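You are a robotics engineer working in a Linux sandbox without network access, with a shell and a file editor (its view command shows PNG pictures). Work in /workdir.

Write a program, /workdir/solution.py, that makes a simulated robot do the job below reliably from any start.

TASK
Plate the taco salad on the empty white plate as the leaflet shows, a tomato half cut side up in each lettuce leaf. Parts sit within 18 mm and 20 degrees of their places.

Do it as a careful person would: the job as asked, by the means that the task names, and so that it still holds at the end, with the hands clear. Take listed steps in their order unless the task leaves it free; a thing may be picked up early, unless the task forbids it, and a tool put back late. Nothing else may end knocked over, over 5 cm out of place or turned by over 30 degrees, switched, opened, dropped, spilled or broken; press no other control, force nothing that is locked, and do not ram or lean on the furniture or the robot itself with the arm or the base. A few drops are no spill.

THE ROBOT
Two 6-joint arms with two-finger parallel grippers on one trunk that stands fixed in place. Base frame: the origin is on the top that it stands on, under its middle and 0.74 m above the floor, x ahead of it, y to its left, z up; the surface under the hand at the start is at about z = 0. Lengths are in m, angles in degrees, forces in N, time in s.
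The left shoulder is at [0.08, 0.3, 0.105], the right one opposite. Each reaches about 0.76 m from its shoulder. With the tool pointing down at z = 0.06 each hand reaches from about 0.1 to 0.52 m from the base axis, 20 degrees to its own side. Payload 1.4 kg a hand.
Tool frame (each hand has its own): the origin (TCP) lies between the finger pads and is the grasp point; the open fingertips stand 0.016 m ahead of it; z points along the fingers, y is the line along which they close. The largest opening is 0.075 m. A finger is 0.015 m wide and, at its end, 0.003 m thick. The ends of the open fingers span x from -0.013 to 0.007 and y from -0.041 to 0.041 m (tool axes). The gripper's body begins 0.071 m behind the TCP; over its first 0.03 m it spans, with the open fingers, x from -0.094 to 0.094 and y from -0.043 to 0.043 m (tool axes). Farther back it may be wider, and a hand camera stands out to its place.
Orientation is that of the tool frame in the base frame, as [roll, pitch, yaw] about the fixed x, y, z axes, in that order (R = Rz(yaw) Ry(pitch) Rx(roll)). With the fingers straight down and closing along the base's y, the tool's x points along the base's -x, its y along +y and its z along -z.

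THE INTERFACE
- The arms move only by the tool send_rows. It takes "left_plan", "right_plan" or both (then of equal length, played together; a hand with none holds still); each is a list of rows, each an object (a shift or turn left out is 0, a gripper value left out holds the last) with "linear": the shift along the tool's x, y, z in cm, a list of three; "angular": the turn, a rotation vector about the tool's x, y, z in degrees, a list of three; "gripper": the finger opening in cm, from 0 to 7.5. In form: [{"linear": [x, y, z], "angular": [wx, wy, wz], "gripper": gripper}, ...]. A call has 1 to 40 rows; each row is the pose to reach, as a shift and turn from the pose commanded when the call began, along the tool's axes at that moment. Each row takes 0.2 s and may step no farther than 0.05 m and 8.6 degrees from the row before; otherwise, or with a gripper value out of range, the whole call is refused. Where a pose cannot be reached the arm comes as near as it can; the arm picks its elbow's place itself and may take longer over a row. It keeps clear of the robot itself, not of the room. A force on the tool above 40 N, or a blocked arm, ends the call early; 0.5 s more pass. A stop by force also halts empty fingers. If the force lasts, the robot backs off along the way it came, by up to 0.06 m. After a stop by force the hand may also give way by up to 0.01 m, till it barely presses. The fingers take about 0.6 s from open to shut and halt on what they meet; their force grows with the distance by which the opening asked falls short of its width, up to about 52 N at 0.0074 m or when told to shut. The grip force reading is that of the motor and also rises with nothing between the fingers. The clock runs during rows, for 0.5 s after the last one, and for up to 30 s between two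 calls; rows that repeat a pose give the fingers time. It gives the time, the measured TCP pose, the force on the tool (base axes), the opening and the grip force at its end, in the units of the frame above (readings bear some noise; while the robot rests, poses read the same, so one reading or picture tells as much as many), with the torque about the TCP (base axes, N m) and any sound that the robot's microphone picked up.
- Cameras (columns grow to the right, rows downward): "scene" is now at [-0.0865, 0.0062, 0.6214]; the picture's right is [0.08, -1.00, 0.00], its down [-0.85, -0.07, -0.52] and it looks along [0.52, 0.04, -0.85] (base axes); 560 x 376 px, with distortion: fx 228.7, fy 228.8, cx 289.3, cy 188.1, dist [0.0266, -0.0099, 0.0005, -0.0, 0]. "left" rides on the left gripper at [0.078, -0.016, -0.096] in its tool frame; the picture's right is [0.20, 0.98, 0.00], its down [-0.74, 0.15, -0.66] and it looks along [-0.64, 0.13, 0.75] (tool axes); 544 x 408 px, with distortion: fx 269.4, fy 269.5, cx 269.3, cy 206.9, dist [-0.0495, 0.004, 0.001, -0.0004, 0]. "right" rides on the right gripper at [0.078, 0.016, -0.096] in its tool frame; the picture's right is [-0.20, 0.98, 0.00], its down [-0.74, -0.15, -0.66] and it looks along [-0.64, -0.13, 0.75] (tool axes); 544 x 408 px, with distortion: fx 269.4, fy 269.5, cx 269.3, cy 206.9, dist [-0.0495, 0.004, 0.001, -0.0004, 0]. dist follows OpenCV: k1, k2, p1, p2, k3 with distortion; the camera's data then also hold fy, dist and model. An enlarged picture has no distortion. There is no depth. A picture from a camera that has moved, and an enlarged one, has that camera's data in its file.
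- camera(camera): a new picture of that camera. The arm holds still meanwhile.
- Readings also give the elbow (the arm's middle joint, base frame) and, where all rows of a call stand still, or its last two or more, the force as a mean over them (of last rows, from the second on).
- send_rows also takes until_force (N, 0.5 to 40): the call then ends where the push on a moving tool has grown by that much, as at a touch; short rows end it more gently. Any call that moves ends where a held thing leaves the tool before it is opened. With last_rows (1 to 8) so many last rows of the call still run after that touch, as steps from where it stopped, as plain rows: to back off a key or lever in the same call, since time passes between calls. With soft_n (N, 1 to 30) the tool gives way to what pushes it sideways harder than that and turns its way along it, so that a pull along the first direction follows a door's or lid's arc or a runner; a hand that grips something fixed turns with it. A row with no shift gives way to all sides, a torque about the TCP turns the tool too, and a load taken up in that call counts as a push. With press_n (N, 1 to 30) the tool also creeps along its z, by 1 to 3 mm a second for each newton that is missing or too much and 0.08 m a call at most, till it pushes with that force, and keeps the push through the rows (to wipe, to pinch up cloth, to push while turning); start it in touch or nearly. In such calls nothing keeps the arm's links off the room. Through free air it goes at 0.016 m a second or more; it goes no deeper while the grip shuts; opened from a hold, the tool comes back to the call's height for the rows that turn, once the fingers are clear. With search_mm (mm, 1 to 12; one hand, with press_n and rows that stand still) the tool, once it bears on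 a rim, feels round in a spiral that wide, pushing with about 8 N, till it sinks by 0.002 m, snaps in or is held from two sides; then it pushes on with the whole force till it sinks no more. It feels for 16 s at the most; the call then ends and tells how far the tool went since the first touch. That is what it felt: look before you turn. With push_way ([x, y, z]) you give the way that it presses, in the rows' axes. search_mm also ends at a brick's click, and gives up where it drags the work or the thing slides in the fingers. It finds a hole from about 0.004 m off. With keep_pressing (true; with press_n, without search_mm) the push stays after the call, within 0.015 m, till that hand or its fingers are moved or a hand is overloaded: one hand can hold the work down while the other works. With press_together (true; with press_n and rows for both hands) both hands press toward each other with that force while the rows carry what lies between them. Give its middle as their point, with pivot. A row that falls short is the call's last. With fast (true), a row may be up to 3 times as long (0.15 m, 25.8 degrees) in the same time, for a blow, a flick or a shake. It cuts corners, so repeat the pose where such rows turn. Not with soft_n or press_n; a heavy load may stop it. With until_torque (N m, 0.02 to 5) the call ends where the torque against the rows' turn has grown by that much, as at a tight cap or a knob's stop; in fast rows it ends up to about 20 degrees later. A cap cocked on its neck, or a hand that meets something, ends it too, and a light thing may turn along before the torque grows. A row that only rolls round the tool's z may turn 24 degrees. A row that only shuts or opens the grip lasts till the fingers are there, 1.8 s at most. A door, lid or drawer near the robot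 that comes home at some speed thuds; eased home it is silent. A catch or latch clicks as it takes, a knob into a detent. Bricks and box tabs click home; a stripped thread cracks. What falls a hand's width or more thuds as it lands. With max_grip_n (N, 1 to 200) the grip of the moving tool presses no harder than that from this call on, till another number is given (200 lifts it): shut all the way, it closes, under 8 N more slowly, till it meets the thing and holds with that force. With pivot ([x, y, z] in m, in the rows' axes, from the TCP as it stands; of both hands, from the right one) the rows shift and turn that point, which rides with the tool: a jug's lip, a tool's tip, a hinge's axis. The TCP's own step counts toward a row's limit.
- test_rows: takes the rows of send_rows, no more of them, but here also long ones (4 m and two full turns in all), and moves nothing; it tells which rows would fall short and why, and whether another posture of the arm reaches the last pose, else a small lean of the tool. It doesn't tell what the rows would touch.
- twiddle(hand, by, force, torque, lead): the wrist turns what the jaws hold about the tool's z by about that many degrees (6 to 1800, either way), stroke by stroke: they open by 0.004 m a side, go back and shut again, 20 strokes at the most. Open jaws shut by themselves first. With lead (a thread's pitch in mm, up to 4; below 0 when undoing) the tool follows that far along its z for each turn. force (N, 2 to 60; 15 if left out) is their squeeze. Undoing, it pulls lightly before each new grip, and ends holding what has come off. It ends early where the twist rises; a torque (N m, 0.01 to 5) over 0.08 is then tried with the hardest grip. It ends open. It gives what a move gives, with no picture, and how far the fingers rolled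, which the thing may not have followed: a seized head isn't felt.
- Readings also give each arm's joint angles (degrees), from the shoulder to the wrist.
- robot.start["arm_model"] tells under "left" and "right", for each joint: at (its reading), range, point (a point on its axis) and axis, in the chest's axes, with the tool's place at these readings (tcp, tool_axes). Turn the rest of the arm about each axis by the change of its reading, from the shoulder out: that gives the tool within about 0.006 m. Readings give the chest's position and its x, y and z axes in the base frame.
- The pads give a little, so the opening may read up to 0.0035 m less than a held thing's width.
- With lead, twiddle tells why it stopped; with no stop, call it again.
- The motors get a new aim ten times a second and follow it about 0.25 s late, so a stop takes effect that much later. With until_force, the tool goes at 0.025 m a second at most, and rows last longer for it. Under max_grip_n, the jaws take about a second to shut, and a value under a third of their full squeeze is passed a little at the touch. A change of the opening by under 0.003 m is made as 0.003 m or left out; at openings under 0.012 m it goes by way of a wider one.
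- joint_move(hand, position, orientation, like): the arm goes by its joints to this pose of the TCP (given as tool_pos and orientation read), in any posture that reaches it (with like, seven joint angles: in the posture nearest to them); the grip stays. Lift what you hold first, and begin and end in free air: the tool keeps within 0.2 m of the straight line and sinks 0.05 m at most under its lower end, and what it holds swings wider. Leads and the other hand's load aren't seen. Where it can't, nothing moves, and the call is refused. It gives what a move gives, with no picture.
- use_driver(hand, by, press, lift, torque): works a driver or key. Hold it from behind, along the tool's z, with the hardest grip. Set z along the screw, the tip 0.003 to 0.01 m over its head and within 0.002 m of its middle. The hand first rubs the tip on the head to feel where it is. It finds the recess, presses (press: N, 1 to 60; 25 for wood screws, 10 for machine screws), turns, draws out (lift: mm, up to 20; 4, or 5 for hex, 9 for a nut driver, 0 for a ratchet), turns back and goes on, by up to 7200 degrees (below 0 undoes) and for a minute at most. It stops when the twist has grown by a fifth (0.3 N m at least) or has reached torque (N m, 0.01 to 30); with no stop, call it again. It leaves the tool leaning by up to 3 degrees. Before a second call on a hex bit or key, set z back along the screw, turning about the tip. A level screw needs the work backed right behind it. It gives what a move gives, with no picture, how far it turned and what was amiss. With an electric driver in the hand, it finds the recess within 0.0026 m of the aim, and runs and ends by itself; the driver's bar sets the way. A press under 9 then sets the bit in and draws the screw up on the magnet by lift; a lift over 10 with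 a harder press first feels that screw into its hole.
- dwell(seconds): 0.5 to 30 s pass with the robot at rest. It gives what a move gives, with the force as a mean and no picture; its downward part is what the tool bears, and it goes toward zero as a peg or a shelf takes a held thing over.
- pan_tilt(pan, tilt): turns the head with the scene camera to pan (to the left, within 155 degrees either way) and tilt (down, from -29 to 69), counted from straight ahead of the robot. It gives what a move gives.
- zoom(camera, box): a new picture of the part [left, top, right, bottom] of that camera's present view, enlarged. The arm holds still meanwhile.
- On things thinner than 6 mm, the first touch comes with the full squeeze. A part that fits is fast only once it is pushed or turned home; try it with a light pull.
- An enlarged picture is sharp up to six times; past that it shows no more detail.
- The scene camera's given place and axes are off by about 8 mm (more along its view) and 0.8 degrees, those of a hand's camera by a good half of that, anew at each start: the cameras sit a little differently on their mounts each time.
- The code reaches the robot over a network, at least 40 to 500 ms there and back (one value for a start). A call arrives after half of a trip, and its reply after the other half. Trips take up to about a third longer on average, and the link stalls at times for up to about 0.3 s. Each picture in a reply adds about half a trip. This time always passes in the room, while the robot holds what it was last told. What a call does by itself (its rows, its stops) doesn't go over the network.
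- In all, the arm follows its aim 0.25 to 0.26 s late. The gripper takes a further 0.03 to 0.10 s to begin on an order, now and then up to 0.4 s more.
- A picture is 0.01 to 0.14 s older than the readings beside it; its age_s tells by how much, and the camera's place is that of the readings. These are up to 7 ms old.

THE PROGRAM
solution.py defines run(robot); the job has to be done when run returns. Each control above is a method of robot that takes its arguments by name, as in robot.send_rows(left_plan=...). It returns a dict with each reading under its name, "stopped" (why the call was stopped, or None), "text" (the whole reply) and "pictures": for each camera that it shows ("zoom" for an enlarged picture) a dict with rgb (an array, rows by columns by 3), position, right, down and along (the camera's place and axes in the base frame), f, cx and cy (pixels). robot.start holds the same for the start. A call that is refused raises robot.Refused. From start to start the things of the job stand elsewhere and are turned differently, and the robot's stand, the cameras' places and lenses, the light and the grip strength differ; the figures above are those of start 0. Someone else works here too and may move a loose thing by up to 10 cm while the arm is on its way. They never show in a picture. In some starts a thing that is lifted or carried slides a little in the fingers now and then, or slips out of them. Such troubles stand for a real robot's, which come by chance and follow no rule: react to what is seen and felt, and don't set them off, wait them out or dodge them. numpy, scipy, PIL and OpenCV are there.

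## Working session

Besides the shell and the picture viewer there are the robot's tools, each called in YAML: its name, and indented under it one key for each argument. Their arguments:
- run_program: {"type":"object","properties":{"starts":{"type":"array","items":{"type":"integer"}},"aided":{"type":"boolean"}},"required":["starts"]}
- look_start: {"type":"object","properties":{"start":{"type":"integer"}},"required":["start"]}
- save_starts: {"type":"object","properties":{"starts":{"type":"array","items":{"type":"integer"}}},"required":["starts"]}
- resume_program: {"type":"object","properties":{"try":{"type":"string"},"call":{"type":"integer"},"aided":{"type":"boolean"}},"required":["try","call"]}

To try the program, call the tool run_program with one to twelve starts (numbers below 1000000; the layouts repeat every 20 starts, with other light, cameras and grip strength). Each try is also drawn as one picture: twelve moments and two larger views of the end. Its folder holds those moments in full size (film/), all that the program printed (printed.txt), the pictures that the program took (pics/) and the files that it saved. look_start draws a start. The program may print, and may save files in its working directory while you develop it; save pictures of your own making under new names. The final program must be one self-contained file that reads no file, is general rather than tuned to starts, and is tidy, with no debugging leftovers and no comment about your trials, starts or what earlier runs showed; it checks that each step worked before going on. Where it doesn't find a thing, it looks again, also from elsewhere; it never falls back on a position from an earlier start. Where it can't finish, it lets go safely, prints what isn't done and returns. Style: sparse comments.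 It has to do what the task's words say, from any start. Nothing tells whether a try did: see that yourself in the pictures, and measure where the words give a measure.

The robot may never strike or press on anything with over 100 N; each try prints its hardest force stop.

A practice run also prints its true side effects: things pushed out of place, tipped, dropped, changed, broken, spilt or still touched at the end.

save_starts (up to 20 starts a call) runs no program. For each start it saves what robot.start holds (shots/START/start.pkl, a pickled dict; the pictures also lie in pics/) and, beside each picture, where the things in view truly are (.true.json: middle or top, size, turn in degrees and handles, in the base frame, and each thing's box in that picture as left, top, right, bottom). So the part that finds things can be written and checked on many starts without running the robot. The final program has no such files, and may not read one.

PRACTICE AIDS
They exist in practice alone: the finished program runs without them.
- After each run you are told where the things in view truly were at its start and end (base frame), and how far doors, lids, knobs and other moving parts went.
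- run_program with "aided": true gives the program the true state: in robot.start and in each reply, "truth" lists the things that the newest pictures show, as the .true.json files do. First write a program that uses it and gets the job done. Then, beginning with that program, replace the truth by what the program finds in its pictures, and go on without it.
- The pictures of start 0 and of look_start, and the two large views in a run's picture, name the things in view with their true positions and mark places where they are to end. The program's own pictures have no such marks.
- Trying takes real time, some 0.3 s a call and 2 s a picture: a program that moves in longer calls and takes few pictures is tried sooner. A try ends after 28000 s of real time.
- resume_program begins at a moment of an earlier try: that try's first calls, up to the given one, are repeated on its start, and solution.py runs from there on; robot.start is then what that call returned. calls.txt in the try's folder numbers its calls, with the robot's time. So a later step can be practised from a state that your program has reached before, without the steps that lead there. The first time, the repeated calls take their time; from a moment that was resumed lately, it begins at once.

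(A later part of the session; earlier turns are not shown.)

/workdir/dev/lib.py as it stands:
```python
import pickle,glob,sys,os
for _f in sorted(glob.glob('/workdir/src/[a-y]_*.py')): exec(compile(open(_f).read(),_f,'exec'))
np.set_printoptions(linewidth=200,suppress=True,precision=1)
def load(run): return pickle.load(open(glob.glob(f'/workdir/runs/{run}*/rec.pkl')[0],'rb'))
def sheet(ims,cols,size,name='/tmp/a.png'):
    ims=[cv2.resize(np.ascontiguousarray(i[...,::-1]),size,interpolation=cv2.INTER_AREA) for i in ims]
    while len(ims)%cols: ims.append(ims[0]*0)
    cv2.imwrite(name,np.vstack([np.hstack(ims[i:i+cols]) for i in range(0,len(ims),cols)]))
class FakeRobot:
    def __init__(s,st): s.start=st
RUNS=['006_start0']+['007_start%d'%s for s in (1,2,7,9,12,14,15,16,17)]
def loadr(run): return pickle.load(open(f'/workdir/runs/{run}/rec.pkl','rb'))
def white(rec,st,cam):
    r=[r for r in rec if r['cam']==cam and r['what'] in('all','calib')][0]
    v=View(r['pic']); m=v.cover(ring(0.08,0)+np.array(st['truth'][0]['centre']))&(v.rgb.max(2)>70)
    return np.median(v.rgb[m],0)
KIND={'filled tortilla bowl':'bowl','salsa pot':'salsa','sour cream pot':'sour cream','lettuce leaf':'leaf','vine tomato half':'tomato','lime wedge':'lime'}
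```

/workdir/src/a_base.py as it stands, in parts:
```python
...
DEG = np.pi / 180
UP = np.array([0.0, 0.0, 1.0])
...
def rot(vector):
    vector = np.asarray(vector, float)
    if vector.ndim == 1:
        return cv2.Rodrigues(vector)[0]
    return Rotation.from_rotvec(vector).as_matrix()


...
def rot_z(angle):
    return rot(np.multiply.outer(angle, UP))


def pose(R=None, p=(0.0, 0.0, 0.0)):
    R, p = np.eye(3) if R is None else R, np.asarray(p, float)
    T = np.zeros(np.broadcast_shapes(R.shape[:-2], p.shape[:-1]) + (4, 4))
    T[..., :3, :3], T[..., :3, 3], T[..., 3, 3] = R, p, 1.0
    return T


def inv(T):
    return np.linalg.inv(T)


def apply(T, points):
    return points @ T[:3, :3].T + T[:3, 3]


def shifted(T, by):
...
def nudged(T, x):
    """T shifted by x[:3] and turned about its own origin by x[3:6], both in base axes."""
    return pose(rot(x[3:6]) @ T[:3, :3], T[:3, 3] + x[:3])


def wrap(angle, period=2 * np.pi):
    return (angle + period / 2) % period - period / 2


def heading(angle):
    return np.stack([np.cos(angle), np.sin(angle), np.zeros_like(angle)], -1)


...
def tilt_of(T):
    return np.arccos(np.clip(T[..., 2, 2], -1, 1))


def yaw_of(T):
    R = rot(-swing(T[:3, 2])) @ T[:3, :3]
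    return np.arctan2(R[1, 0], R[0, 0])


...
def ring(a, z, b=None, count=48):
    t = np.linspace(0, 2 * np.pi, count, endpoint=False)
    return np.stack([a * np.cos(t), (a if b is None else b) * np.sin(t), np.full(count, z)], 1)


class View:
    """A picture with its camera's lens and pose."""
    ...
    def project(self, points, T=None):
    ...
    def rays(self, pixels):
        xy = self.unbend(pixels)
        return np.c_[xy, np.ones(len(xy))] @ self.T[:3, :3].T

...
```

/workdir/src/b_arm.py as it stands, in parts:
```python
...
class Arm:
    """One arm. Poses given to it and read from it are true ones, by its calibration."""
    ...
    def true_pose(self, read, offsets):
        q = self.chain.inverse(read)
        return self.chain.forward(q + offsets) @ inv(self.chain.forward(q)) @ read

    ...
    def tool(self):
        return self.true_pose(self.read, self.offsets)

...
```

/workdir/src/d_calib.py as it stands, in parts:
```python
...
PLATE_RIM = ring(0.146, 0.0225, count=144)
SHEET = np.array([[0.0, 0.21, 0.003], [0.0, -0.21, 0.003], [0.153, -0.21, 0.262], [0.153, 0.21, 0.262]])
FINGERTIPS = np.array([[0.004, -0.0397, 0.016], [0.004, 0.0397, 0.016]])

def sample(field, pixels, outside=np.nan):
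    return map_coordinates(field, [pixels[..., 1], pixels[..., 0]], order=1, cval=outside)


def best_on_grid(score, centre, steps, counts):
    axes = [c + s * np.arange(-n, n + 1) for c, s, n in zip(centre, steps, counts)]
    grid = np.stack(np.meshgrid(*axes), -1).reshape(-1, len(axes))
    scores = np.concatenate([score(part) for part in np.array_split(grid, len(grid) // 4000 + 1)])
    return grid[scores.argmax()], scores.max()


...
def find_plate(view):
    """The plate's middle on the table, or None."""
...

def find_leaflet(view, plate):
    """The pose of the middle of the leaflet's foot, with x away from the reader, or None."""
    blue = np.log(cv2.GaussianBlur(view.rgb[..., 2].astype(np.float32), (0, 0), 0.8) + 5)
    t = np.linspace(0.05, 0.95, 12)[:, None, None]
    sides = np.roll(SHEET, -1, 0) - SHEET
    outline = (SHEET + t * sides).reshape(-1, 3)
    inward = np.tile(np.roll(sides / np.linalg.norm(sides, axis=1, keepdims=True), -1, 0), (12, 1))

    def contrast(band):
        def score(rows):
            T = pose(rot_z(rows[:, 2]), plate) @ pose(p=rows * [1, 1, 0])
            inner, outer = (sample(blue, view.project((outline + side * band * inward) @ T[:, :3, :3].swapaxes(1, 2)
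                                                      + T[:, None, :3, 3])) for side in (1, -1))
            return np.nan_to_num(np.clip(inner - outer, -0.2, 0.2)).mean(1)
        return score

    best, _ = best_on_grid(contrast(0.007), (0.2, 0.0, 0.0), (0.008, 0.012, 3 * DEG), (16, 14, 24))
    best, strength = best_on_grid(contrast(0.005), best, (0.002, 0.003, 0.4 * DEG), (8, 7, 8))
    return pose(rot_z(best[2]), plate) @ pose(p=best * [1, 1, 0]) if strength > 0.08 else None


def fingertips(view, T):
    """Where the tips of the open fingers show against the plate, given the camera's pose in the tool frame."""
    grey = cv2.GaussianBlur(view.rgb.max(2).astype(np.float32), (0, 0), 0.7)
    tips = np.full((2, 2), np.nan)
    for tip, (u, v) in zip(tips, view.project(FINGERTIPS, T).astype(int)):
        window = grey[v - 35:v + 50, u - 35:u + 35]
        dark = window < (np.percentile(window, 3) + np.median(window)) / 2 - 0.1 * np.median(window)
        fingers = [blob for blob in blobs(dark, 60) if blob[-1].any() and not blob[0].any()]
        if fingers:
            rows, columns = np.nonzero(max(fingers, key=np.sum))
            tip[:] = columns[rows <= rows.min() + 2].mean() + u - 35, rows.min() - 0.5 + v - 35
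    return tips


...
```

View /tmp/a.png

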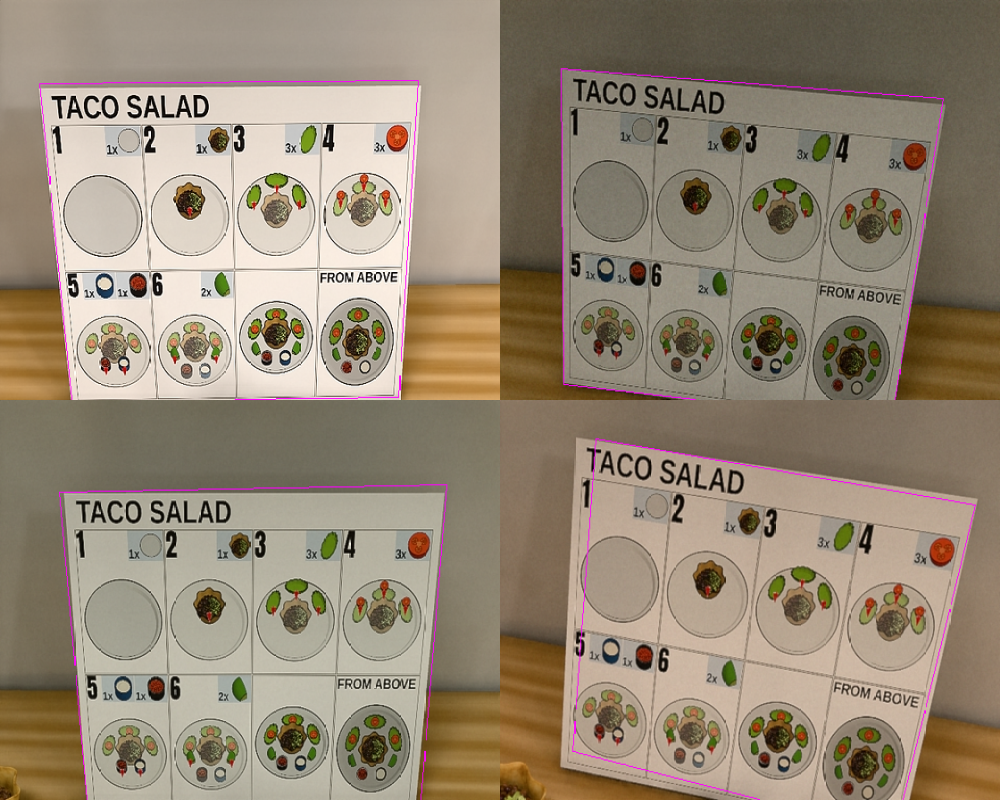

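```bash
cd /workdir/dev; cat > v.py <<'E'
from lib import *
from scipy.optimize import minimize
for run in RUNS:
    st,rec=loadr(run); lf=[t for t in st['truth'] if t['name']=='plating leaflet'][0]
    sv=View(rec[0]['pic']); seat,_=pickle.load(open(f'/tmp/cal_{run}.pkl','rb')); sv.T=sv.given@seat if '12' not in run else sv.given
    blue=np.log(cv2.GaussianBlur(sv.rgb[...,2].astype(np.float32),(0,0),0.8)+5)
    def sc(x,band):
        S=np.array([[0,.21,.003],[0,-.21,.003],[x[3],-.21,x[4]],[x[3],.21,x[4]]]); sides=np.roll(S,-1,0)-S
        t=np.linspace(.05,.95,30)[:,None,None]; o=(S+t*sides).reshape(-1,3); inw=np.tile(np.roll(sides/np.linalg.norm(sides,axis=1,keepdims=True),-1,0),(30,1))
        T=pose(rot_z(np.radians(lf['yaw']+90)),np.array(lf['centre'])*[1,1,0])@pose(rot_z(x[2]*3),[x[0],x[1],0])
        a,b=(sample(blue,sv.project(apply(T,o+s*band*inw))) for s in(1,-1))
        return -np.nan_to_num(np.tanh((a-b)/0.3)).mean()
    best=None
    for d in (0.13,0.15,0.17):
      for x0 in (-0.1,-0.085):
        x=np.array([x0,0,0,d,0.255])
        for band in (0.008,0.004):
            x=minimize(sc,x,args=(band,),method='Nelder-Mead',options=dict(initial_simplex=np.vstack([x,x+np.eye(5)*band]),xatol=1e-4,fatol=1e-4)).x
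        if best is None or sc(x,.004)<sc(best,.004): best=x
    print(run,best[[0,1,3,4]]*1e3,np.degrees(best[2]*3).round(1),round(sc(best,.004),2))
E
python v.py
```

```text
006_start0 [-102.8    6.7  147.4  266. ] 0.4 -0.92
007_start1 [-87.9   4.6 141.7 269.9] 0.9 -0.93
007_start2 [-95.9   3.8 143.2 270.8] -0.8 -0.94
007_start7 [-100.7   -9.2  152.6  265.2] 1.6 -0.95
007_start9 [-94.5  -5.  148.  266.4] 0.3 -0.96
007_start12 [-104.1   -4.   163.1  253.8] 1.1 -0.95
007_start14 [-100.6   -2.8  152.6  263.3] -0.5 -0.94
007_start15 [-103.     4.7  132.9  275.6] -2.3 -0.91
007_start16 [-95.1   3.4 147.3 267.8] -0.7 -0.93
007_start17 [-92.    1.9 137.9 270.2] -0.8 -0.93
```

```bash
cd /workdir; python - <<'E'
s=open('src/d_calib.py').read()
a=s.index('def find_leaflet'); b=s.index('def fingertips')
s=s[:a]+'''def find_leaflet(view, plate):
    """The pose of the middle of the leaflet's foot, with x away from the reader, or None."""
    blue = np.log(cv2.GaussianBlur(view.rgb[..., 2].astype(np.float32), (0, 0), 0.8) + 5)
    sides = np.roll(SHEET, -1, 0) - SHEET
    outline = (SHEET + np.linspace(0.05, 0.95, 12)[:, None, None] * sides).reshape(-1, 3)
    inward = np.tile(np.roll(sides / np.linalg.norm(sides, axis=1, keepdims=True), -1, 0), (12, 1))

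    def contrast(rows, band):
        turn = rot_z(rows[:, 2])
        T = pose(turn, plate) @ pose(rot(np.outer(rows[:, 3], [0, 1, 0])), rows[:, :3] * [1, 1, 0])
        inner, outer = (sample(blue, view.project((outline + side * band * inward) @ T[:, :3, :3].swapaxes(1, 2)
                                                  + T[:, None, :3, 3])) for side in (1, -1))
        return np.nan_to_num(np.tanh((inner - outer) / 0.35)).mean(1)

    best, _ = best_on_grid(lambda rows: contrast(rows, 0.01),
                           (0.2, 0, 0, 0), (0.012, 0.015, 4 * DEG, 0), (11, 11, 18, 0))
    for step in (0.004, 0.002, 0.001):
        best, strength = best_on_grid(lambda rows: contrast(rows, 0.003 + step), best,
                                      step * np.array([1, 1, 4, 5]), (5, 4, 4, 3))
    return pose(rot_z(best[2]), plate) @ pose(p=best[:3] * [1, 1, 0]) if strength > 0.45 else None


'''+s[b:]
s=s.replace('[0.153, -0.21, 0.262], [0.153, 0.21, 0.262]','[0.146, -0.21, 0.266], [0.146, 0.21, 0.266]')
open('src/d_calib.py','w').write(s)
E
cd dev; cat > v.py <<'E'
from lib import *
import json
for s in range(20):
    T=json.load(open(glob.glob(f'../shots/{s}/pics/*scene*.true.json')[0]))
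    T=T if isinstance(T,list) else T.get('things',T)
    g=lambda n:[t for t in T if t['name']==n][0]
    st=pickle.load(open(f'../shots/{s}/start.pkl','rb')); sv=View(st['pictures']['scene']); p=find_plate(sv); L=find_leaflet(sv,p); lf=g('plating leaflet'); pc=np.array(g('serving plate')['centre'])*[1,1,0]
    print(s,(p-pc)[:2]*1e3,None if L is None else (np.round(np.degrees(yaw_of(L))-lf['yaw']-90,1),apply(inv(L),np.array(lf['centre'])+(p-pc))[:2]*1e3))
for run in RUNS[:5]:
  st,rec=loadr(run); _,c=pickle.load(open(f'/tmp/cal_{run}.pkl','rb'))
  if run==RUNS[0]:
    a=Arm(FakeRobot(st),'right'); v=View(st['pictures']['right']); v.T=c['right'][1]@a.mount
    def on(px,ax,val):
        r=v.rays([px])[0]; return (v.T[:3,3]+r*(val-v.T[ax,3])/r[ax])*1e3
    for n,p in dict(tip=(354,165),padfront=(422,292),padback=(396,364),basefront=(438,316),e1=(353,180),e2=(389,365)).items(): print('near',n,on(p,1,0.0375))
    for n,p in dict(tip=(205,191),padfront=(157,321),e1=(211,207),e2=(222,346)).items(): print('far',n,on(p,1,-0.0375))
    for x in (0.006,0.010,0.014,0.018):
      print(x,[on(p,0,x).round(0).tolist() for p in [(388,199),(178,231),(497,282),(112,315),(513,307)]])
E
python v.py
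```

```text
0 [-4.2 21. ] (np.float64(-0.1), array([93. , -2.5]))
1 [10.1 12. ] (np.float64(-0.5), array([81.9, -6.2]))
2 [13.3  8.6] (np.float64(-0.8), array([89.1,  0.2]))
3 [21.5  3. ] (np.float64(-0.2), array([84.3,  3. ]))
4 [ 5.9 -3.9] (np.float64(1.5), array([69.9, -0.8]))
5 [-0.3 -2.6] (np.float64(0.3), array([99.3,  1.1]))
6 [-6.3 -1.4] (np.float64(-0.6), array([89. ,  0.6]))
7 [-2.3 10.6] (np.float64(0.7), array([94.4, -2.6]))
8 [6.2 0.1] (np.float64(-1.7), array([86.1,  2.2]))
9 [ 4.6 -3.1] (np.float64(0.2), array([90. ,  0.5]))
10 [-1.7  3.7] (np.float64(0.2), array([91. ,  0.9]))
11 [-1.6 -4.4] (np.float64(1.4), array([99. ,  4.2]))
12 [-7.5 -4.6] (np.float64(0.4), array([100.9,  -4.7]))
13 [-0.3 18.9] (np.float64(-1.0), array([95. , -1.4]))
14 [-4.6  5.6] (np.float64(-1.1), array([99. ,  0.8]))
15 [-3.9 -3. ] (np.float64(-1.1), array([77.9, 10.3]))
16 [ 1.4 -0.6] (np.float64(-0.6), array([90.2,  2.1]))
17 [ 4.3 -9.6] (np.float64(-0.7), array([84.1,  2.2]))
18 [-10.4  -5.7] (np.float64(1.4), array([96.3, -2.5]))
19 [-4.5  6.8] (np.float64(-2.1), array([95.2,  2.5]))
near tip [ 7.2 37.5 11.2]
near padfront [ 16.1  37.5 -60.3]
near padback [-37.5  37.5 -59.4]
near basefront [ 18.8  37.5 -67.8]
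near e1 [-3.  37.5 13.3]
near e2 [-51.5  37.5 -55.3]
far tip [  3.9 -37.5  15.1]
far padfront [  9.5 -37.5 -57.1]
far e1 [ -6.  -37.5  13.6]
far e2 [-47.7 -37.5 -42.4]
0.006 [[6.0, 45.0, -14.0], [6.0, -44.0, -14.0], [6.0, 62.0, -55.0], [6.0, -58.0, -52.0], [6.0, 62.0, -62.0]]
0.01 [[10.0, 43.0, -18.0], [10.0, -41.0, -19.0], [10.0, 59.0, -57.0], [10.0, -55.0, -54.0], [10.0, 59.0, -64.0]]
0.014 [[14.0, 41.0, -23.0], [14.0, -38.0, -23.0], [14.0, 57.0, -59.0], [14.0, -51.0, -56.0], [14.0, 57.0, -66.0]]
0.018 [[18.0, 40.0, -27.0], [18.0, -35.0, -27.0], [18.0, 54.0, -61.0], [18.0, -47.0, -59.0], [18.0, 54.0, -68.0]]
```

```bash
cd /workdir/dev; cat > v.py <<'E'
from lib import *
ims=[]
R=[loadr(r) for r in RUNS]
for kind,n in [('bowl',2),('salsa',1),('sour cream',1),('leaf',2),('tomato',4),('lime',2)]:
  for cam in ('hand','scene'):
    L=[r for st,rec in R for r in rec if KIND.get(r['what'])==kind and ((r.get('zoom') if cam=='hand' else r['cam']=='scene'))]
    if kind=='tomato': L.sort(key=lambda r:-r['t']['tilt']); L=L[0:12:4]+L[-1:]
    else: L=L[1::max(1,len(L)//n)][:n]
    for r in L:
        im=r['pic']['rgb']; h,w=im.shape[:2]; m=min(h,w)//2
        if cam=='scene' and kind!='bowl': m=int(m*(0.8 if kind=='leaf' else 0.55))
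        ims.append(im[h//2-m:h//2+m,w//2-m:w//2+m])
sheet(ims,6,(230,230))
print([r['pic']['rgb'].shape for r in R[0][1][:5]],[round(r['pic']['f']) for r in R[0][1][:5]])
E
python v.py
```

```text
[(376, 560, 3), (375, 560, 3), (375, 560, 3), (375, 560, 3), (375, 560, 3)] [229, 1062, 2101, 2269, 1761]
```

View /tmp/a.png

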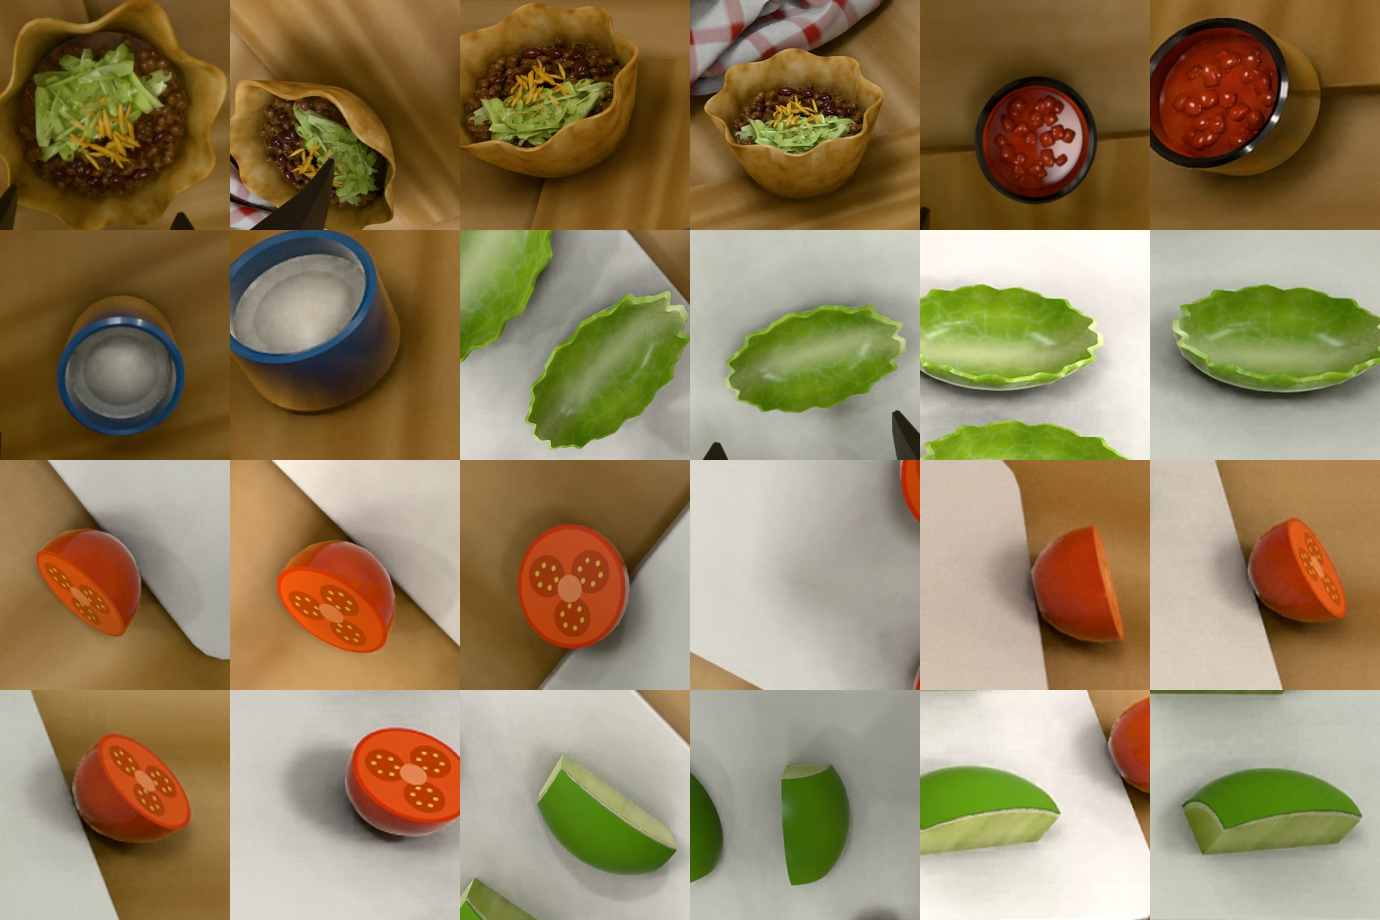

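```bash
cd /workdir/dev; cat >> lib.py <<'E'
def calibrated(run):
    """views with calibrated poses, truth shifted into the calibration's frame"""
    st,rec=loadr(run); seat,c=pickle.load(open(f'/tmp/cal_{run}.pkl','rb'))
    arms={s:Arm(FakeRobot(st),s) for s in c}; full=View(rec[0]['pic']); out=[]
    for r in rec:
        v=View(r['pic'])
        if r['cam']=='scene': v.T=full.given@seat@inv(full.given)@v.given
        else:
            a=arms[r['cam']]; v.tool=a.true_pose(r['read'],c[a.side][0]); v.T=v.tool@c[a.side][1]@inv(r['read'])@v.given
        v.white=white(rec,st,r['cam']); r['view']=v
    return st,rec
E
cat > v.py <<'E'
from lib import *
ims=[]
for run in [RUNS[i] for i in (1,2,3,4,8,9)]:
    st,rec=calibrated(run)
    r=[r for r in rec if KIND.get(r['what'])=='bowl' and r.get('zoom')][0]; v=r['view']; t=r['t']
    B=pose(rot_z(np.radians(t['yaw'])),t['centre'])
    g=np.linspace(-0.075,0.075,300); X,Y=np.meshgrid(g,-g)
    P=apply(B,np.stack([X,Y,X*0+0.023],-1)); uv=v.project(P).astype(np.float32)
    im=cv2.remap(v.rgb,uv[...,0],uv[...,1],cv2.INTER_LINEAR); im=np.clip(im*(200/v.white),0,255).astype(np.uint8)
    for k in range(0,300,50): im[k]//=2; im[:,k]//=2
    ims.append(im); print(t['tilt'],apply(inv(B),v.T[:3,3])*1e3)
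sheet(ims,3,(400,400))
E
python v.py
```

```text
0 [ 53.5 -21.8 155.3]
0 [ 65.3   2.1 160.3]
0 [-56.8 -32.2 166. ]
0 [ 26.8 -39.4 159.6]
0 [-66.6  20.6 162.7]
11 [-20.1 -68.8 170.4]
```

View /tmp/a.png

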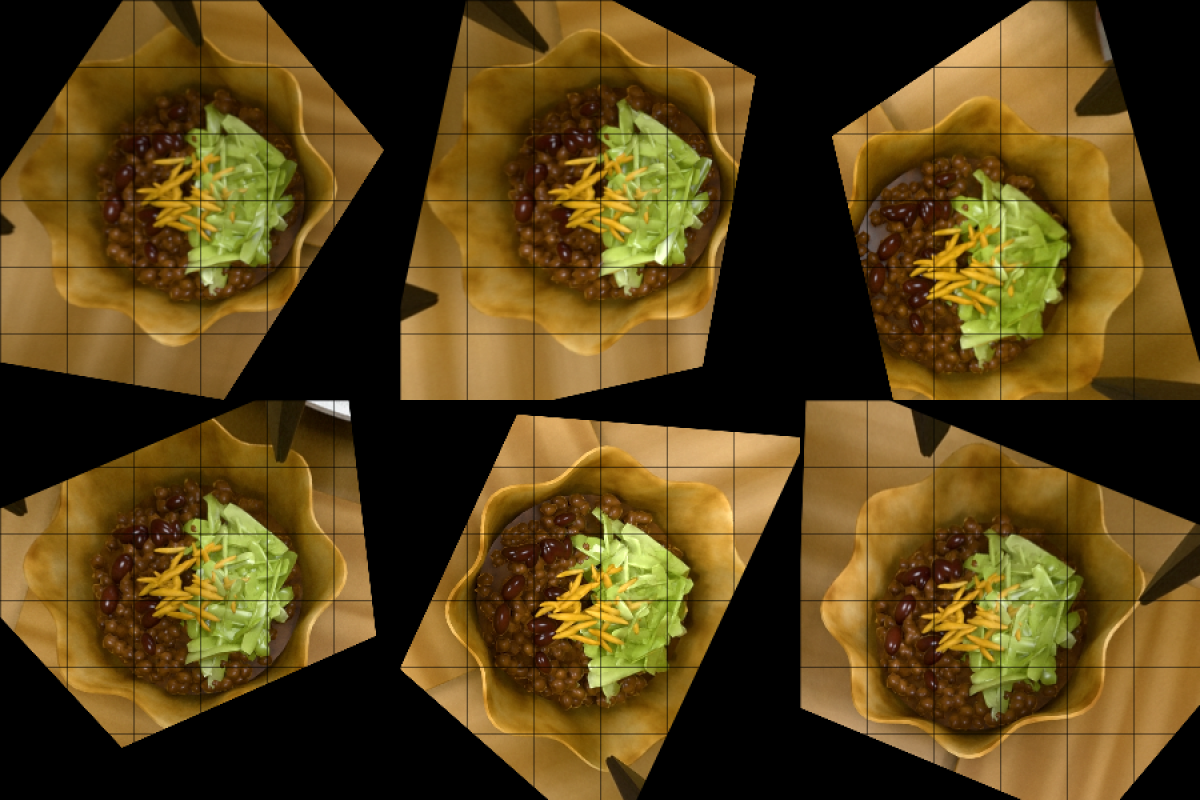

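```bash
cd /workdir; python - <<'E'
s=open('src/a_base.py').read()
s=s.replace('''def apply(T, points):
    return points @ T[:3, :3].T + T[:3, 3]
''','''def apply(T, points):
    moved = points @ T[..., :3, :3].swapaxes(-1, -2)
    return moved + (T[:3, 3] if T.ndim == 2 else T[..., None, :3, 3])
''')
s=s.replace("return pose(rot(x[3:6]) @ T[:3, :3], T[:3, 3] + x[:3])","return pose(rot(x[..., 3:6]) @ T[:3, :3], T[:3, 3] + x[..., :3])")
open('src/a_base.py','w').write(s)
s=open('src/d_calib.py').read()
s=s.replace('''sample(blue, view.project((outline + side * band * inward) @ T[:, :3, :3].swapaxes(1, 2)
                                                  + T[:, None, :3, 3])) for side in (1, -1))''','''sample(blue, view.project(apply(T, outline + side * band * inward))) for side in (1, -1))''')
s=s.replace('''def sample(field, pixels, outside=np.nan):
    return map_coordinates(field, [pixels[..., 1], pixels[..., 0]], order=1, cval=outside)


''','')
open('src/d_calib.py','w').write(s)
E
cat > src/c_vision.py <<'E'


# ------------------------------------------------------------------ shapes

def lime_skin(along, arc):
    x, turn = (v.ravel() for v in np.meshgrid(along, arc))
    radius = 0.024 * np.sqrt(1 - (x / 0.030) ** 2)
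    normals = np.stack([x * 0.64, radius * np.cos(turn), radius * np.sin(turn)], 1)
    return np.stack([x, normals[:, 1] - 0.012, normals[:, 2] - 0.012], 1), normals / 0.024


def lime_flesh():
    side = np.array([[x, -0.012, z] for x in np.linspace(-0.016, 0.016, 5) for z in (-0.009, -0.002, 0.004)])
    ends = np.array([[x, y, z] for x in (-0.021, 0.021) for y, z in ((-0.009, -0.009), (-0.009, 0), (0, -0.009))])
    normals = [[0, -1, 0]] * len(side) + [[0, 0, -1]] * len(side) + (np.sign(ends) * [1, 0, 0]).tolist()
    return np.vstack([side, side[:, [0, 2, 1]], ends]), np.array(normals)


def scallops(turn):
    """The bowl's rim at these angles."""
    wave = np.cos(8 * turn)
    return heading(turn) * (0.0545 + 0.0045 * wave)[..., None] + np.multiply.outer(0.023 + 0.004 * wave, UP)


def patch(z, *radii):
    points = np.vstack([ring(radius, z, count=12) for radius in radii])
    return points, np.tile(UP, (len(points), 1))


RIM = scallops(np.linspace(0, 2 * np.pi, 80, endpoint=False))
POT = np.vstack([ring(0.0225, 0.015, count=24), ring(0.0215, -0.015, count=24)])
POT_MOUTH = ring(0.0197, 0.0135, count=32)
SHAPES = {
    'bowl': np.vstack([RIM, ring(0.048, 0.0), ring(0.032, -0.027)]),
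    'leaf': np.vstack([ring(0.0418, 0.009, 0.0222, 40), ring(0.036, -0.002, 0.0195, 24), ring(0.022, -0.0105, 0.012, 12)]),
    'tomato': np.vstack([ring(0.0155 * np.cos(t), 0.008 - 0.016 * np.sin(t), count=count)
                         for t, count in ((0, 32), (0.3, 24), (0.6, 24), (0.9, 16), (1.2, 10), (1.57, 1))]),
    'sour cream': POT,
    'salsa': POT,
    'lime': np.vstack([lime_skin(np.linspace(-0.021, 0.021, 11), np.linspace(0, np.pi / 2, 8))[0],
                       [[-0.021, -0.012, -0.012], [0.021, -0.012, -0.012]]]),
}
OUTLINES = {'leaf': ('leafy', SHAPES['leaf']), 'lime': ('leafy', SHAPES['lime']), 'tomato': ('ripe', SHAPES['tomato']),
            'salsa': ('ripe', POT_MOUTH), 'sour cream': ('white', POT_MOUTH)}
MARKS = {
    'leaf': [('leafy', patch(0.002, 0.006, 0.015))],
    'lime': [('skin', lime_skin(np.linspace(-0.017, 0.017, 5), np.linspace(0.2, 1.37, 5))), ('flesh', lime_flesh())],
    'tomato': [('core', patch(0.008, 0.0015)), ('red', patch(0.008, 0.0135))],
    'salsa': [('dark', patch(0.015, 0.0212)), ('ripe', patch(0.012, 0.006, 0.014))],
    'sour cream': [('blue', patch(0.015, 0.0212)), ('white', patch(0.012, 0.006, 0.014))],
}


# ------------------------------------------------------------------ vision

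WAYS = ring(1, 0, count=28)[:, :2].astype(np.float32)
RANDOM = np.random.default_rng(0)


def grown(mask, by):
    size = 2 * max(int(round(by)), 0) + 1
    return cv2.dilate(mask.astype(np.uint8), cv2.getStructuringElement(cv2.MORPH_ELLIPSE, (size, size))) > 0


def shrunk(mask, by):
    return ~grown(~mask, by)


def filled(mask):
    mask = mask.astype(np.uint8)
    contours = cv2.findContours(mask, cv2.RETR_EXTERNAL, cv2.CHAIN_APPROX_SIMPLE)[0]
    return cv2.drawContours(mask, contours, -1, 1, -1) > 0


def blobs(mask, least=1):
    count, labels, stats, _ = cv2.connectedComponentsWithStats(mask.astype(np.uint8))
    return [labels == i for i in range(1, count) if stats[i, cv2.CC_STAT_AREA] >= least]


def depth_inside(mask):
    return cv2.distanceTransform(mask.astype(np.uint8), cv2.DIST_L2, cv2.DIST_MASK_PRECISE)


def blurred(field, sigma):
    return cv2.GaussianBlur(field.astype(np.float32), (0, 0), max(sigma, 0.5))


def sample(field, pixels):
    flat = pixels.reshape(-1, pixels.shape[-2], 2).astype(np.float32)
    return cv2.remap(field, flat, None, cv2.INTER_LINEAR, borderValue=np.nan).reshape(pixels.shape[:-1])


def colours(view, scale):
    """Masks of the colours that tell the things apart; scale is in pixels a metre."""
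    balanced = blurred(view.rgb, 0.0003 * scale) / view.white.astype(np.float32)
    hue, sat, value = cv2.split(cv2.cvtColor(balanced, cv2.COLOR_RGB2HSV))
    hue = np.where(hue > 320, hue - 360, hue)
    green = (hue > 57) & (hue < 150) & (sat > 0.17) & (value > 0.12) & ~view.blocked
    red = (hue < 24) & (sat > 0.55) & (value > 0.2) & ~view.blocked
    ripe = filled(red)
    pale = blurred(balanced[..., 2] / (balanced[..., 0] + 0.01), 0.0007 * scale)
    skin = green & (sat > 0.7) & (hue > 72)
    return {
        'green': green,
        'leafy': filled(green | ripe & grown(green, 0.004 * scale)),
        'skin': skin,
        'flesh': green & ~skin,
        'red': red,
        'ripe': ripe,
        'core': shrunk(ripe, 0.001 * scale) & (pale > np.median(pale[red] if red.any() else 1) + 0.1),
        'blue': (hue > 190) & (hue < 250) & (sat > 0.25) & (value > 0.08),
        'dark': ~red & (value < 0.3),
        'meat': blurred(balanced[..., 1], 0.001 * scale) < 0.25,
        'white': (sat < 0.24) & (value > 0.3),
    }


def search(cost, T, spread, rounds=18, count=160):
    """The cheapest pose near T, by drawing poses ever closer round the best ones."""
    mean, cover = np.zeros(6), np.eye(6)
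    for _ in range(rounds):
        drawn = RANDOM.multivariate_normal(mean, cover, count, method='cholesky')
        best = drawn[np.argsort(cost(nudged(T, drawn * spread)))[:count // 8]]
        cover = 0.35 * cover + 0.65 * (best - mean).T @ (best - mean) / len(best) + 1e-8 * np.eye(6)
        mean = best.mean(0)
    return nudged(T, mean * spread)


class Matcher:
    """Tells how badly poses of a part fit a view: 0 is a perfect fit, 1 is none."""

    def __init__(self, view, near):
        self.view = view
        self.scale = view.focal[0] / max((near - view.T[:3, 3]) @ view.T[:3, 2], 0.05)
        self.masks = colours(view, self.scale)
        self.fields = {}

    def field(self, name):
        """The distance into a mask in metres; not a number where the view is blocked."""
        if name not in self.fields:
            mask = self.masks[name]
            signed = np.where(mask, depth_inside(mask) - 0.5, 0.5 - depth_inside(~mask)) / self.scale
            self.fields[name] = np.where(self.view.blocked, np.nan, np.clip(signed, -1, 1)).astype(np.float32)
        return self.fields[name]

    def at(self, name, T, points):
        return sample(self.field(name), self.view.project(apply(T, points)))

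    def eye(self, T):
        return (inv(T) @ self.view.T[:, 3])[:, :3]

    @staticmethod
    def mean(costs, weights=1.0):
        seen = np.isfinite(costs) * weights
        return ((np.nan_to_num(costs) * seen).sum(1) + 0.35 * (weights - seen).sum(1) + 0.1) / (
            (weights + 0 * seen).sum(1) + 0.3)

    def misfit(self, kind, T):
        if kind == 'bowl':
            return self.bowl_misfit(T)
        name, shape = OUTLINES[kind]
        pixels = self.view.project(apply(T, shape)).astype(np.float32)
        outline = np.take_along_axis(pixels, (pixels @ WAYS.T).argmax(1)[..., None], 1)
        off = np.abs(sample(self.field(name), np.hstack([outline, (outline + np.roll(outline, 1, 1)) / 2])))
        total = self.mean(np.tanh(np.hypot(off, 0.0003) / 0.003) - 0.1)
        for name, (points, normals) in MARKS[kind]:
            rays = self.eye(T)[:, None] - points
            facing = np.clip(3 * (rays * normals).sum(2) / np.linalg.norm(rays, axis=2) - 0.3, 0, 1)
            total += 0.25 * self.mean(0.5 - 0.5 * np.tanh(self.at(name, T, points) / 0.0007 + 0.5), facing)
        return total

    def bowl_misfit(self, T):
        eye = self.eye(T)[:, None]

        def open_to_view(points):
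            crossing = points + (eye - points) * (0.021 - points[:, 2:]) / (eye[..., 2:] - points[:, 2:])
            return np.clip((0.052 - np.linalg.norm(crossing[..., :2], axis=2)) / 0.004, 0, 1)

        filling = np.vstack([ring(radius, 0.0, count=24) for radius in (0.024, 0.034, 0.041)])
        lettuce = filling[:48][filling[:48, 0] > 0.004] + 0.009 * UP
        meat = filling[filling[:, 0] < -0.008] + 0.002 * UP
        inside = lambda name, points: 0.5 + 0.5 * np.tanh(self.at(name, T, points) / 0.002)
        total = 0.3 * self.mean(np.abs(open_to_view(lettuce) - inside('green', lettuce)))
        total += 0.3 * self.mean(np.abs(open_to_view(meat) - inside('meat', meat)))
        total += 0.3 * self.mean(np.maximum(inside('meat', RIM), inside('green', RIM)))
        if 'tan' not in self.fields:
            red, _, blue = cv2.split(blurred(self.view.rgb, 0.0004 * self.scale) + 4)
            self.fields['tan'] = np.where(self.view.blocked, np.nan, np.log(red / blue)).astype(np.float32)
        pixels = self.view.project(apply(T, RIM))
        along = np.roll(pixels, -1, 1) - np.roll(pixels, 1, 1)
        across = along[..., ::-1] * [-1, 1] / (np.linalg.norm(along, axis=2, keepdims=True) + 1e-9)
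        steps = [sample(self.fields['tan'], pixels - across * band * self.scale)
                 - sample(self.fields['tan'], pixels + across * band * self.scale) for band in (0.0012, 0.003)]
        rays = eye - RIM
        skyline = np.clip(0.5 - (rays[..., :2] * RIM[:, :2]).sum(2) / (0.055 * rays[..., 2]), 0, 0.2) * 5
        return total + 0.5 * self.mean(0.5 - 0.5 * np.tanh(np.mean(steps, 0) / 0.2), skyline)
E
cat > dev/t_fit.py <<'E'
from lib import *
import time
sel=sys.argv[1].split(','); mode=sys.argv[2]
ims=[]; res={}
for run in RUNS:
    if '12' in run: continue
    st,rec=calibrated(run)
    for r in rec:
        k=KIND.get(r['what'])
        if k not in sel or (mode=='hand')!=bool(r.get('zoom')) or (mode=='scene' and r['cam']!='scene'): continue
        v=r['view']; t=r['t']
        if mode=='hand': v.blocked=grown(filled(blurred(v.rgb,1).max(2)<0.2*v.white.max())&(np.arange(v.size[1])[:,None]>0),4) if k not in('salsa','bowl') else v.blocked
        T0=pose(rot_z(np.radians(t['yaw'])),t['centre'])
        t0=time.time(); M=Matcher(v,T0[:3,3])
        low=max(t['foot_top_z'][0],0)
        def cost(T): return M.misfit(k,T)+0.002*((apply(T,SHAPES[k])[...,2].min(1)-low)/0.004)**2+{'tomato':0.004}.get(k,0.02)*tilt_of(T)/0.3
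        T=search(cost,T0,np.array([.008,.008,.004,*[.4 if k=='tomato' else .12]*2,.15]),rounds=26)
        c=M.misfit(k,T[None])[0]; d=apply(T,SHAPES[k])[:,2].min()-low
        row=[*(T[:3,3]-T0[:3,3])[:2]*1e3,d*1e3,np.degrees(wrap(yaw_of(T)-yaw_of(T0))),np.degrees(tilt_of(T))-t['tilt'],c*100,time.time()-t0]
        res.setdefault(k,[]).append(row)
        im=np.clip(v.rgb*(200/v.white),0,255).astype(np.uint8)
        for p in v.project(apply(T,RIM if k=='bowl' else OUTLINES[k][1])): cv2.circle(im,tuple(int(a) for a in p),2,(255,0,255),-1)
        cv2.putText(im,'%.2f t%d/%d z%.0f'%(c,np.degrees(tilt_of(T)),t['tilt'],d*1e3),(5,40),0,1.4,(0,0,255),3); ims.append((c,im))
for k,a in res.items():
    a=np.array(a); print(k,len(a),'med',np.median(a,0),'mad',1.48*np.median(np.abs(a-np.median(a,0)),0),'max',np.abs(a).max(0))
ims.sort(key=lambda x:-x[0]); n=int(sys.argv[3]) if len(sys.argv)>3 else 10
sheet([i for c,i in ims[:n]],5,(270,200))
E
cd dev; python t_fit.py "leaf,lime,tomato,salsa,sour cream,bowl" scene >/tmp/o1 & python t_fit.py "leaf,lime,tomato,salsa,sour cream,bowl" hand 20; wait; cat /tmp/o1
```

```text
bowl 9 med [ 4.  -0.2 -0.6 -0.2  3.6 20.8  0.2] mad [9.6 9.1 2.  3.5 2.1 3.5 0. ] max [15.6 21.3  6.7 10.9  9.1 28.3  0.2]
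salsa 9 med [-0.1 -0.6  0.7 -0.7  1.9  6.5  0.1] mad [8.7 4.7 1.  7.5 1.3 3.3 0. ] max [71.7 23.6  2.7 18.2  3.5 52.5  0.1]
sour cream 7 med [-2.1  0.8 -6.2 -5.  11.   6.5  0.1] mad [6.  3.  1.4 9.9 2.  1.1 0. ] max [13.1 14.   8.3 12.  13.1  9.8  0.1]
leaf 27 med [-4.1 -0.   3.1 -0.4  4.5 12.1  0.1] mad [8.1 2.8 2.1 2.7 2.9 1.2 0. ] max [35.  48.7  7.   5.3 17.7 43.7  0.1]
tomato 26 med [-0.2 -1.2 -1.3  2.1  4.4  1.7  0.1] mad [ 5.7  5.9  1.9 10.2  2.3  0.6  0. ] max [208.3  55.3   5.2  28.1  20.1  52.5   0.1]
lime 17 med [-2.8  1.2 -0.8  0.1  1.   4.9  0.1] mad [6.9 2.8 1.  1.  0.9 0.7 0. ] max [36.2 14.8  6.3 12.   4.8 44.4  0.1]
bowl 9 med [ 2.7  6.  -1.7 -0.6  2.7 27.3  0.1] mad [5.  7.1 1.5 2.9 0.8 2.2 0. ] max [12.6 17.3  2.8  3.1  6.3 32.9  0.2]
salsa 9 med [-2.9  0.1  4.4  0.2  0.4  5.7  0.1] mad [ 4.2  4.4  2.6 13.9  0.6  1.9  0. ] max [13.  10.9 11.2 20.1  3.  10.2  0.1]
sour cream 7 med [-0.9  2.2 -4.7  3.7  4.2 14.   0.1] mad [2.5 3.5 0.4 7.1 4.1 1.7 0. ] max [12.7  7.8  9.5 17.6 11.8 15.5  0.1]
leaf 27 med [-7.1  2.8  5.8 -1.7 10.1 13.4  0.1] mad [5.3 2.5 3.6 2.7 4.1 2.4 0. ] max [23.7  7.9 12.9 14.6 20.9 18.3  0.1]
tomato 27 med [ 2.4 -2.3 -4.7  1.4  2.2  3.5  0.1] mad [4.7 4.1 3.  7.8 1.9 1.1 0. ] max [15.1 12.4 19.1 42.  11.  27.2  0.1]
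lime 18 med [-1.9  0.7 -0.9 -0.9  1.6  4.6  0.1] mad [3.1 2.6 2.4 0.6 1.1 0.7 0. ] max [16.4  8.8 12.8  1.6  3.6 17.8  0.1]
```

View /tmp/a.png

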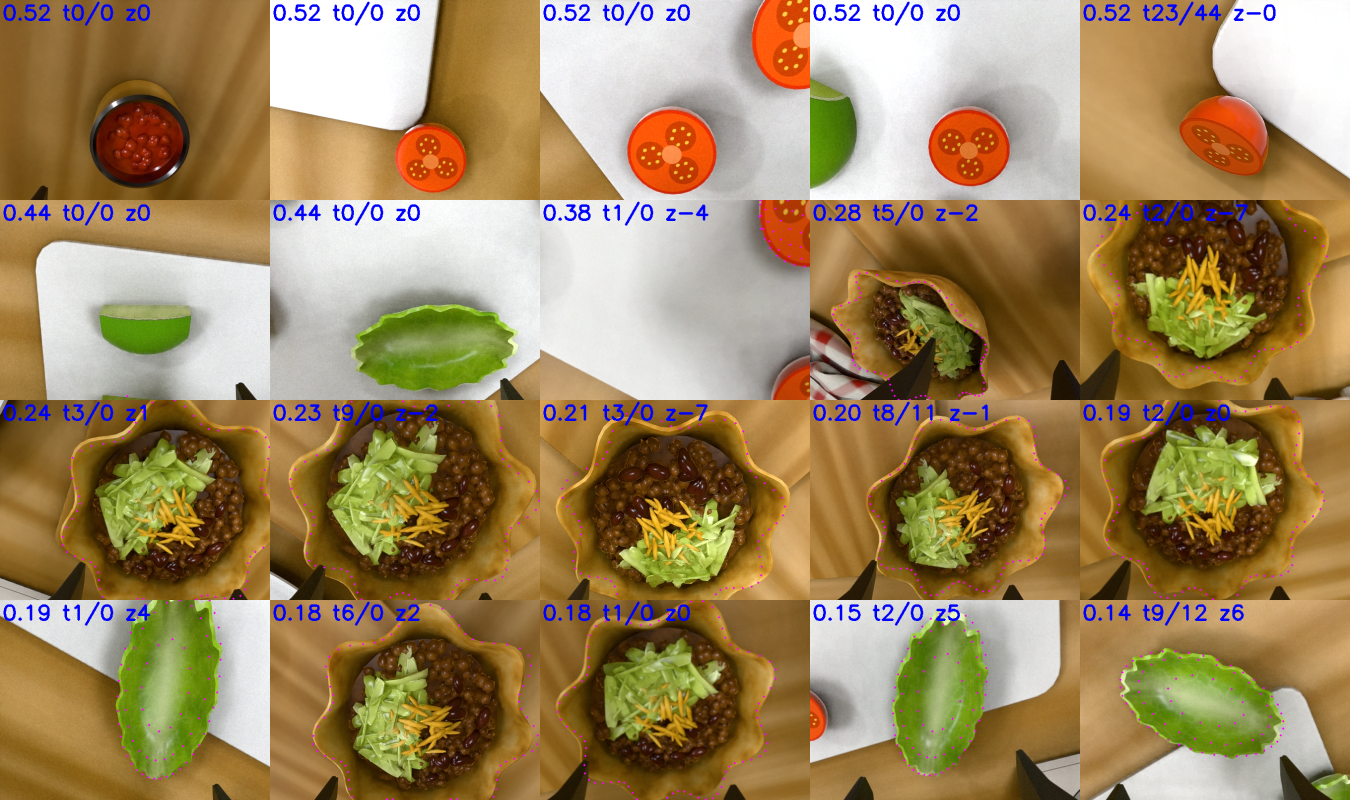

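```bash
cd /workdir/dev; sed -i 's/+ 0.35 \* (weights - seen)/+ 0.5 * (weights - seen)/' ../src/c_vision.py; cat > t_shape.py <<'E'
from lib import *
from scipy.optimize import minimize
from scipy.sparse import lil_matrix
def leaf(p):
    a,b,z,n,dz,a2,b2=p; t=np.linspace(0,2*np.pi,40,endpoint=False); c,s=np.cos(t),np.sin(t)
    e=1+n*20*np.sin(2*t)**2
    return np.vstack([np.stack([a*c*e,b*s*e,z+dz*np.cos(2*t)],1),ring(a2,-0.002,b2,24),ring(0.022,-0.0105,0.012,12)])
def tomato(p):
    r,h,r2=p; return np.vstack([ring((r if t==0 else r2)*np.cos(t),0.008-h*np.sin(t),count=c) for t,c in ((0,32),(.3,24),(.6,24),(.9,16),(1.2,10),(1.57,1))])
def lime(p):
    L,R,A=p; x,t=(v.ravel() for v in np.meshgrid(np.linspace(-L,L,11),np.linspace(0,np.pi/2,8))); r=R*np.sqrt(1-(x/A)**2)
    return np.vstack([np.stack([x,r*np.cos(t)-.012,r*np.sin(t)-.012],1),[[-L,-.012,-.012],[L,-.012,-.012]]])
mouth=lambda p: ring(p[0],p[1],count=32)
S={'leaf':(leaf,[.0425,.023,.009,0,0,.036,.0195]),'tomato':(tomato,[.0155,.016,.0155]),'lime':(lime,[.021,.024,.030]),'salsa':(mouth,[.0197,.0135]),'sour cream':(mouth,[.0197,.0135])}
def bowl(p):
    t=np.linspace(0,2*np.pi,80,endpoint=False); w=np.cos(8*t)
    return heading(t)*(p[0]+p[1]*w+p[4]*np.cos(16*t))[:,None]+np.outer(p[2]+p[3]*w,UP)
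D={}
for run in RUNS:
    if '12' in run: continue
    st,rec=calibrated(run)
    for r in rec:
        k=KIND.get(r['what'])
        if not k or not(r.get('zoom') or r['cam']=='scene') or r['t']['tilt']>1: continue
        v=r['view']; t=r['t']; T0=pose(rot_z(np.radians(t['yaw'])),t['centre']); M=Matcher(v,T0[:3,3])
        T=search(lambda T:M.misfit(k,T)+0.02*(np.linalg.norm(T[:,:2,3]-T0[:2,3],axis=1)/0.02)**2,T0,np.array([.008,.008,1e-5,1e-4,1e-4,.05]),count=300)
        if M.misfit(k,T[None])[0]<(0.33 if k=='bowl' else 0.27): D.setdefault(k,[]).append((M,T,r['cam']))
for k,(fn,p0) in S.items():
    d=D[k]; n=len(p0); p0=np.array(p0)
    def res(x):
        shape=fn(p0+x[:n]); o=[x[:n]/0.004]
        for (M,T,_),y in zip(d,x[n:].reshape(-1,4)):
            px=M.view.project(apply(nudged(T,np.r_[y[:3],0,0,y[3]*20]),shape)); ol=px[(px@WAYS.T).argmax(0)]
            o+=[np.nan_to_num(map_coordinates(M.field(OUTLINES[k][0]),np.vstack([ol,(ol+np.roll(ol,1,0))/2]).T[::-1],order=1,cval=np.nan))/0.001*0.5,[y[2]/0.002]]
        return np.concatenate(o)
    J=lil_matrix((n+57*len(d),n+4*len(d))); J[:,:n]=1
    for i in range(len(d)): J[n+57*i:n+57*i+57,n+4*i:n+4*i+4]=1
    f=least_squares(res,np.full(n+4*len(d),1e-5),jac_sparsity=J,loss='cauchy',f_scale=0.4,x_scale=0.001,max_nfev=40)
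    z=f.x[n:].reshape(-1,4)[:,2]*1e3; h=np.array([c!='scene' for _,_,c in d])
    print(k,len(d),((p0+f.x[:n])*1e3).round(1),'res',np.median(np.abs(f.fun))*2,'z hand',z[h].mean().round(1),z[h].std().round(1))
p=np.array([.0545,.0045,.023,.004,0]); d=D['bowl']; G=globals()
for it in range(3):
    def c(p):
        G['RIM']=bowl(p); return np.mean([M.misfit('bowl',T[None])[0] for M,T,_ in d])
    p=minimize(c,p,method='Nelder-Mead',options=dict(initial_simplex=np.vstack([p,p+np.eye(5)*.001]),xatol=1e-4,fatol=1e-4)).x; print(p*1e3,c(p))
    d=[(M,search(lambda T:M.misfit('bowl',T),T,np.array([.002,.002,1e-5,1e-4,1e-4,.03])),c_) for M,T,c_ in d]
ims=[]
for M,T,_ in d[:12]:
    im=cv2.applyColorMap(np.clip(np.nan_to_num(M.fields['tan'])*100,0,255).astype(np.uint8),cv2.COLORMAP_BONE); im[M.masks['meat']]//=np.array([1,3,3],np.uint8)
    for q in M.view.project(apply(T,RIM)): cv2.circle(im,tuple(int(a) for a in q),2,(255,0,255),-1)
    ims.append(im)
sheet(ims,4,(340,240))
E
python t_shape.py
```

```text
leaf 33 [42.5 23.2 10.4 -0.5 -0.2 37.1 20.7] res 0.5341208279132843 z hand -0.0 0.3
tomato 34 [15.3 16.7 14.5] res 0.12757304310798645 z hand -0.2 0.4
lime 35 [21.  24.5 28.9] res 0.10139413177967072 z hand -0.0 0.2
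salsa 14 [19.9 13.6] res 0.14388100802898407 z hand -0.1 0.4
sour cream 12 [19.5 13.7] res 0.19129004329442978 z hand 0.0 0.2
[54.5  4.5 23.   4.   0. ] 0.2621879391227722
[54.5  4.5 23.   4.   0. ] 0.2608326626190459
[54.5  4.5 23.   4.   0. ] 0.2595335699870073
```

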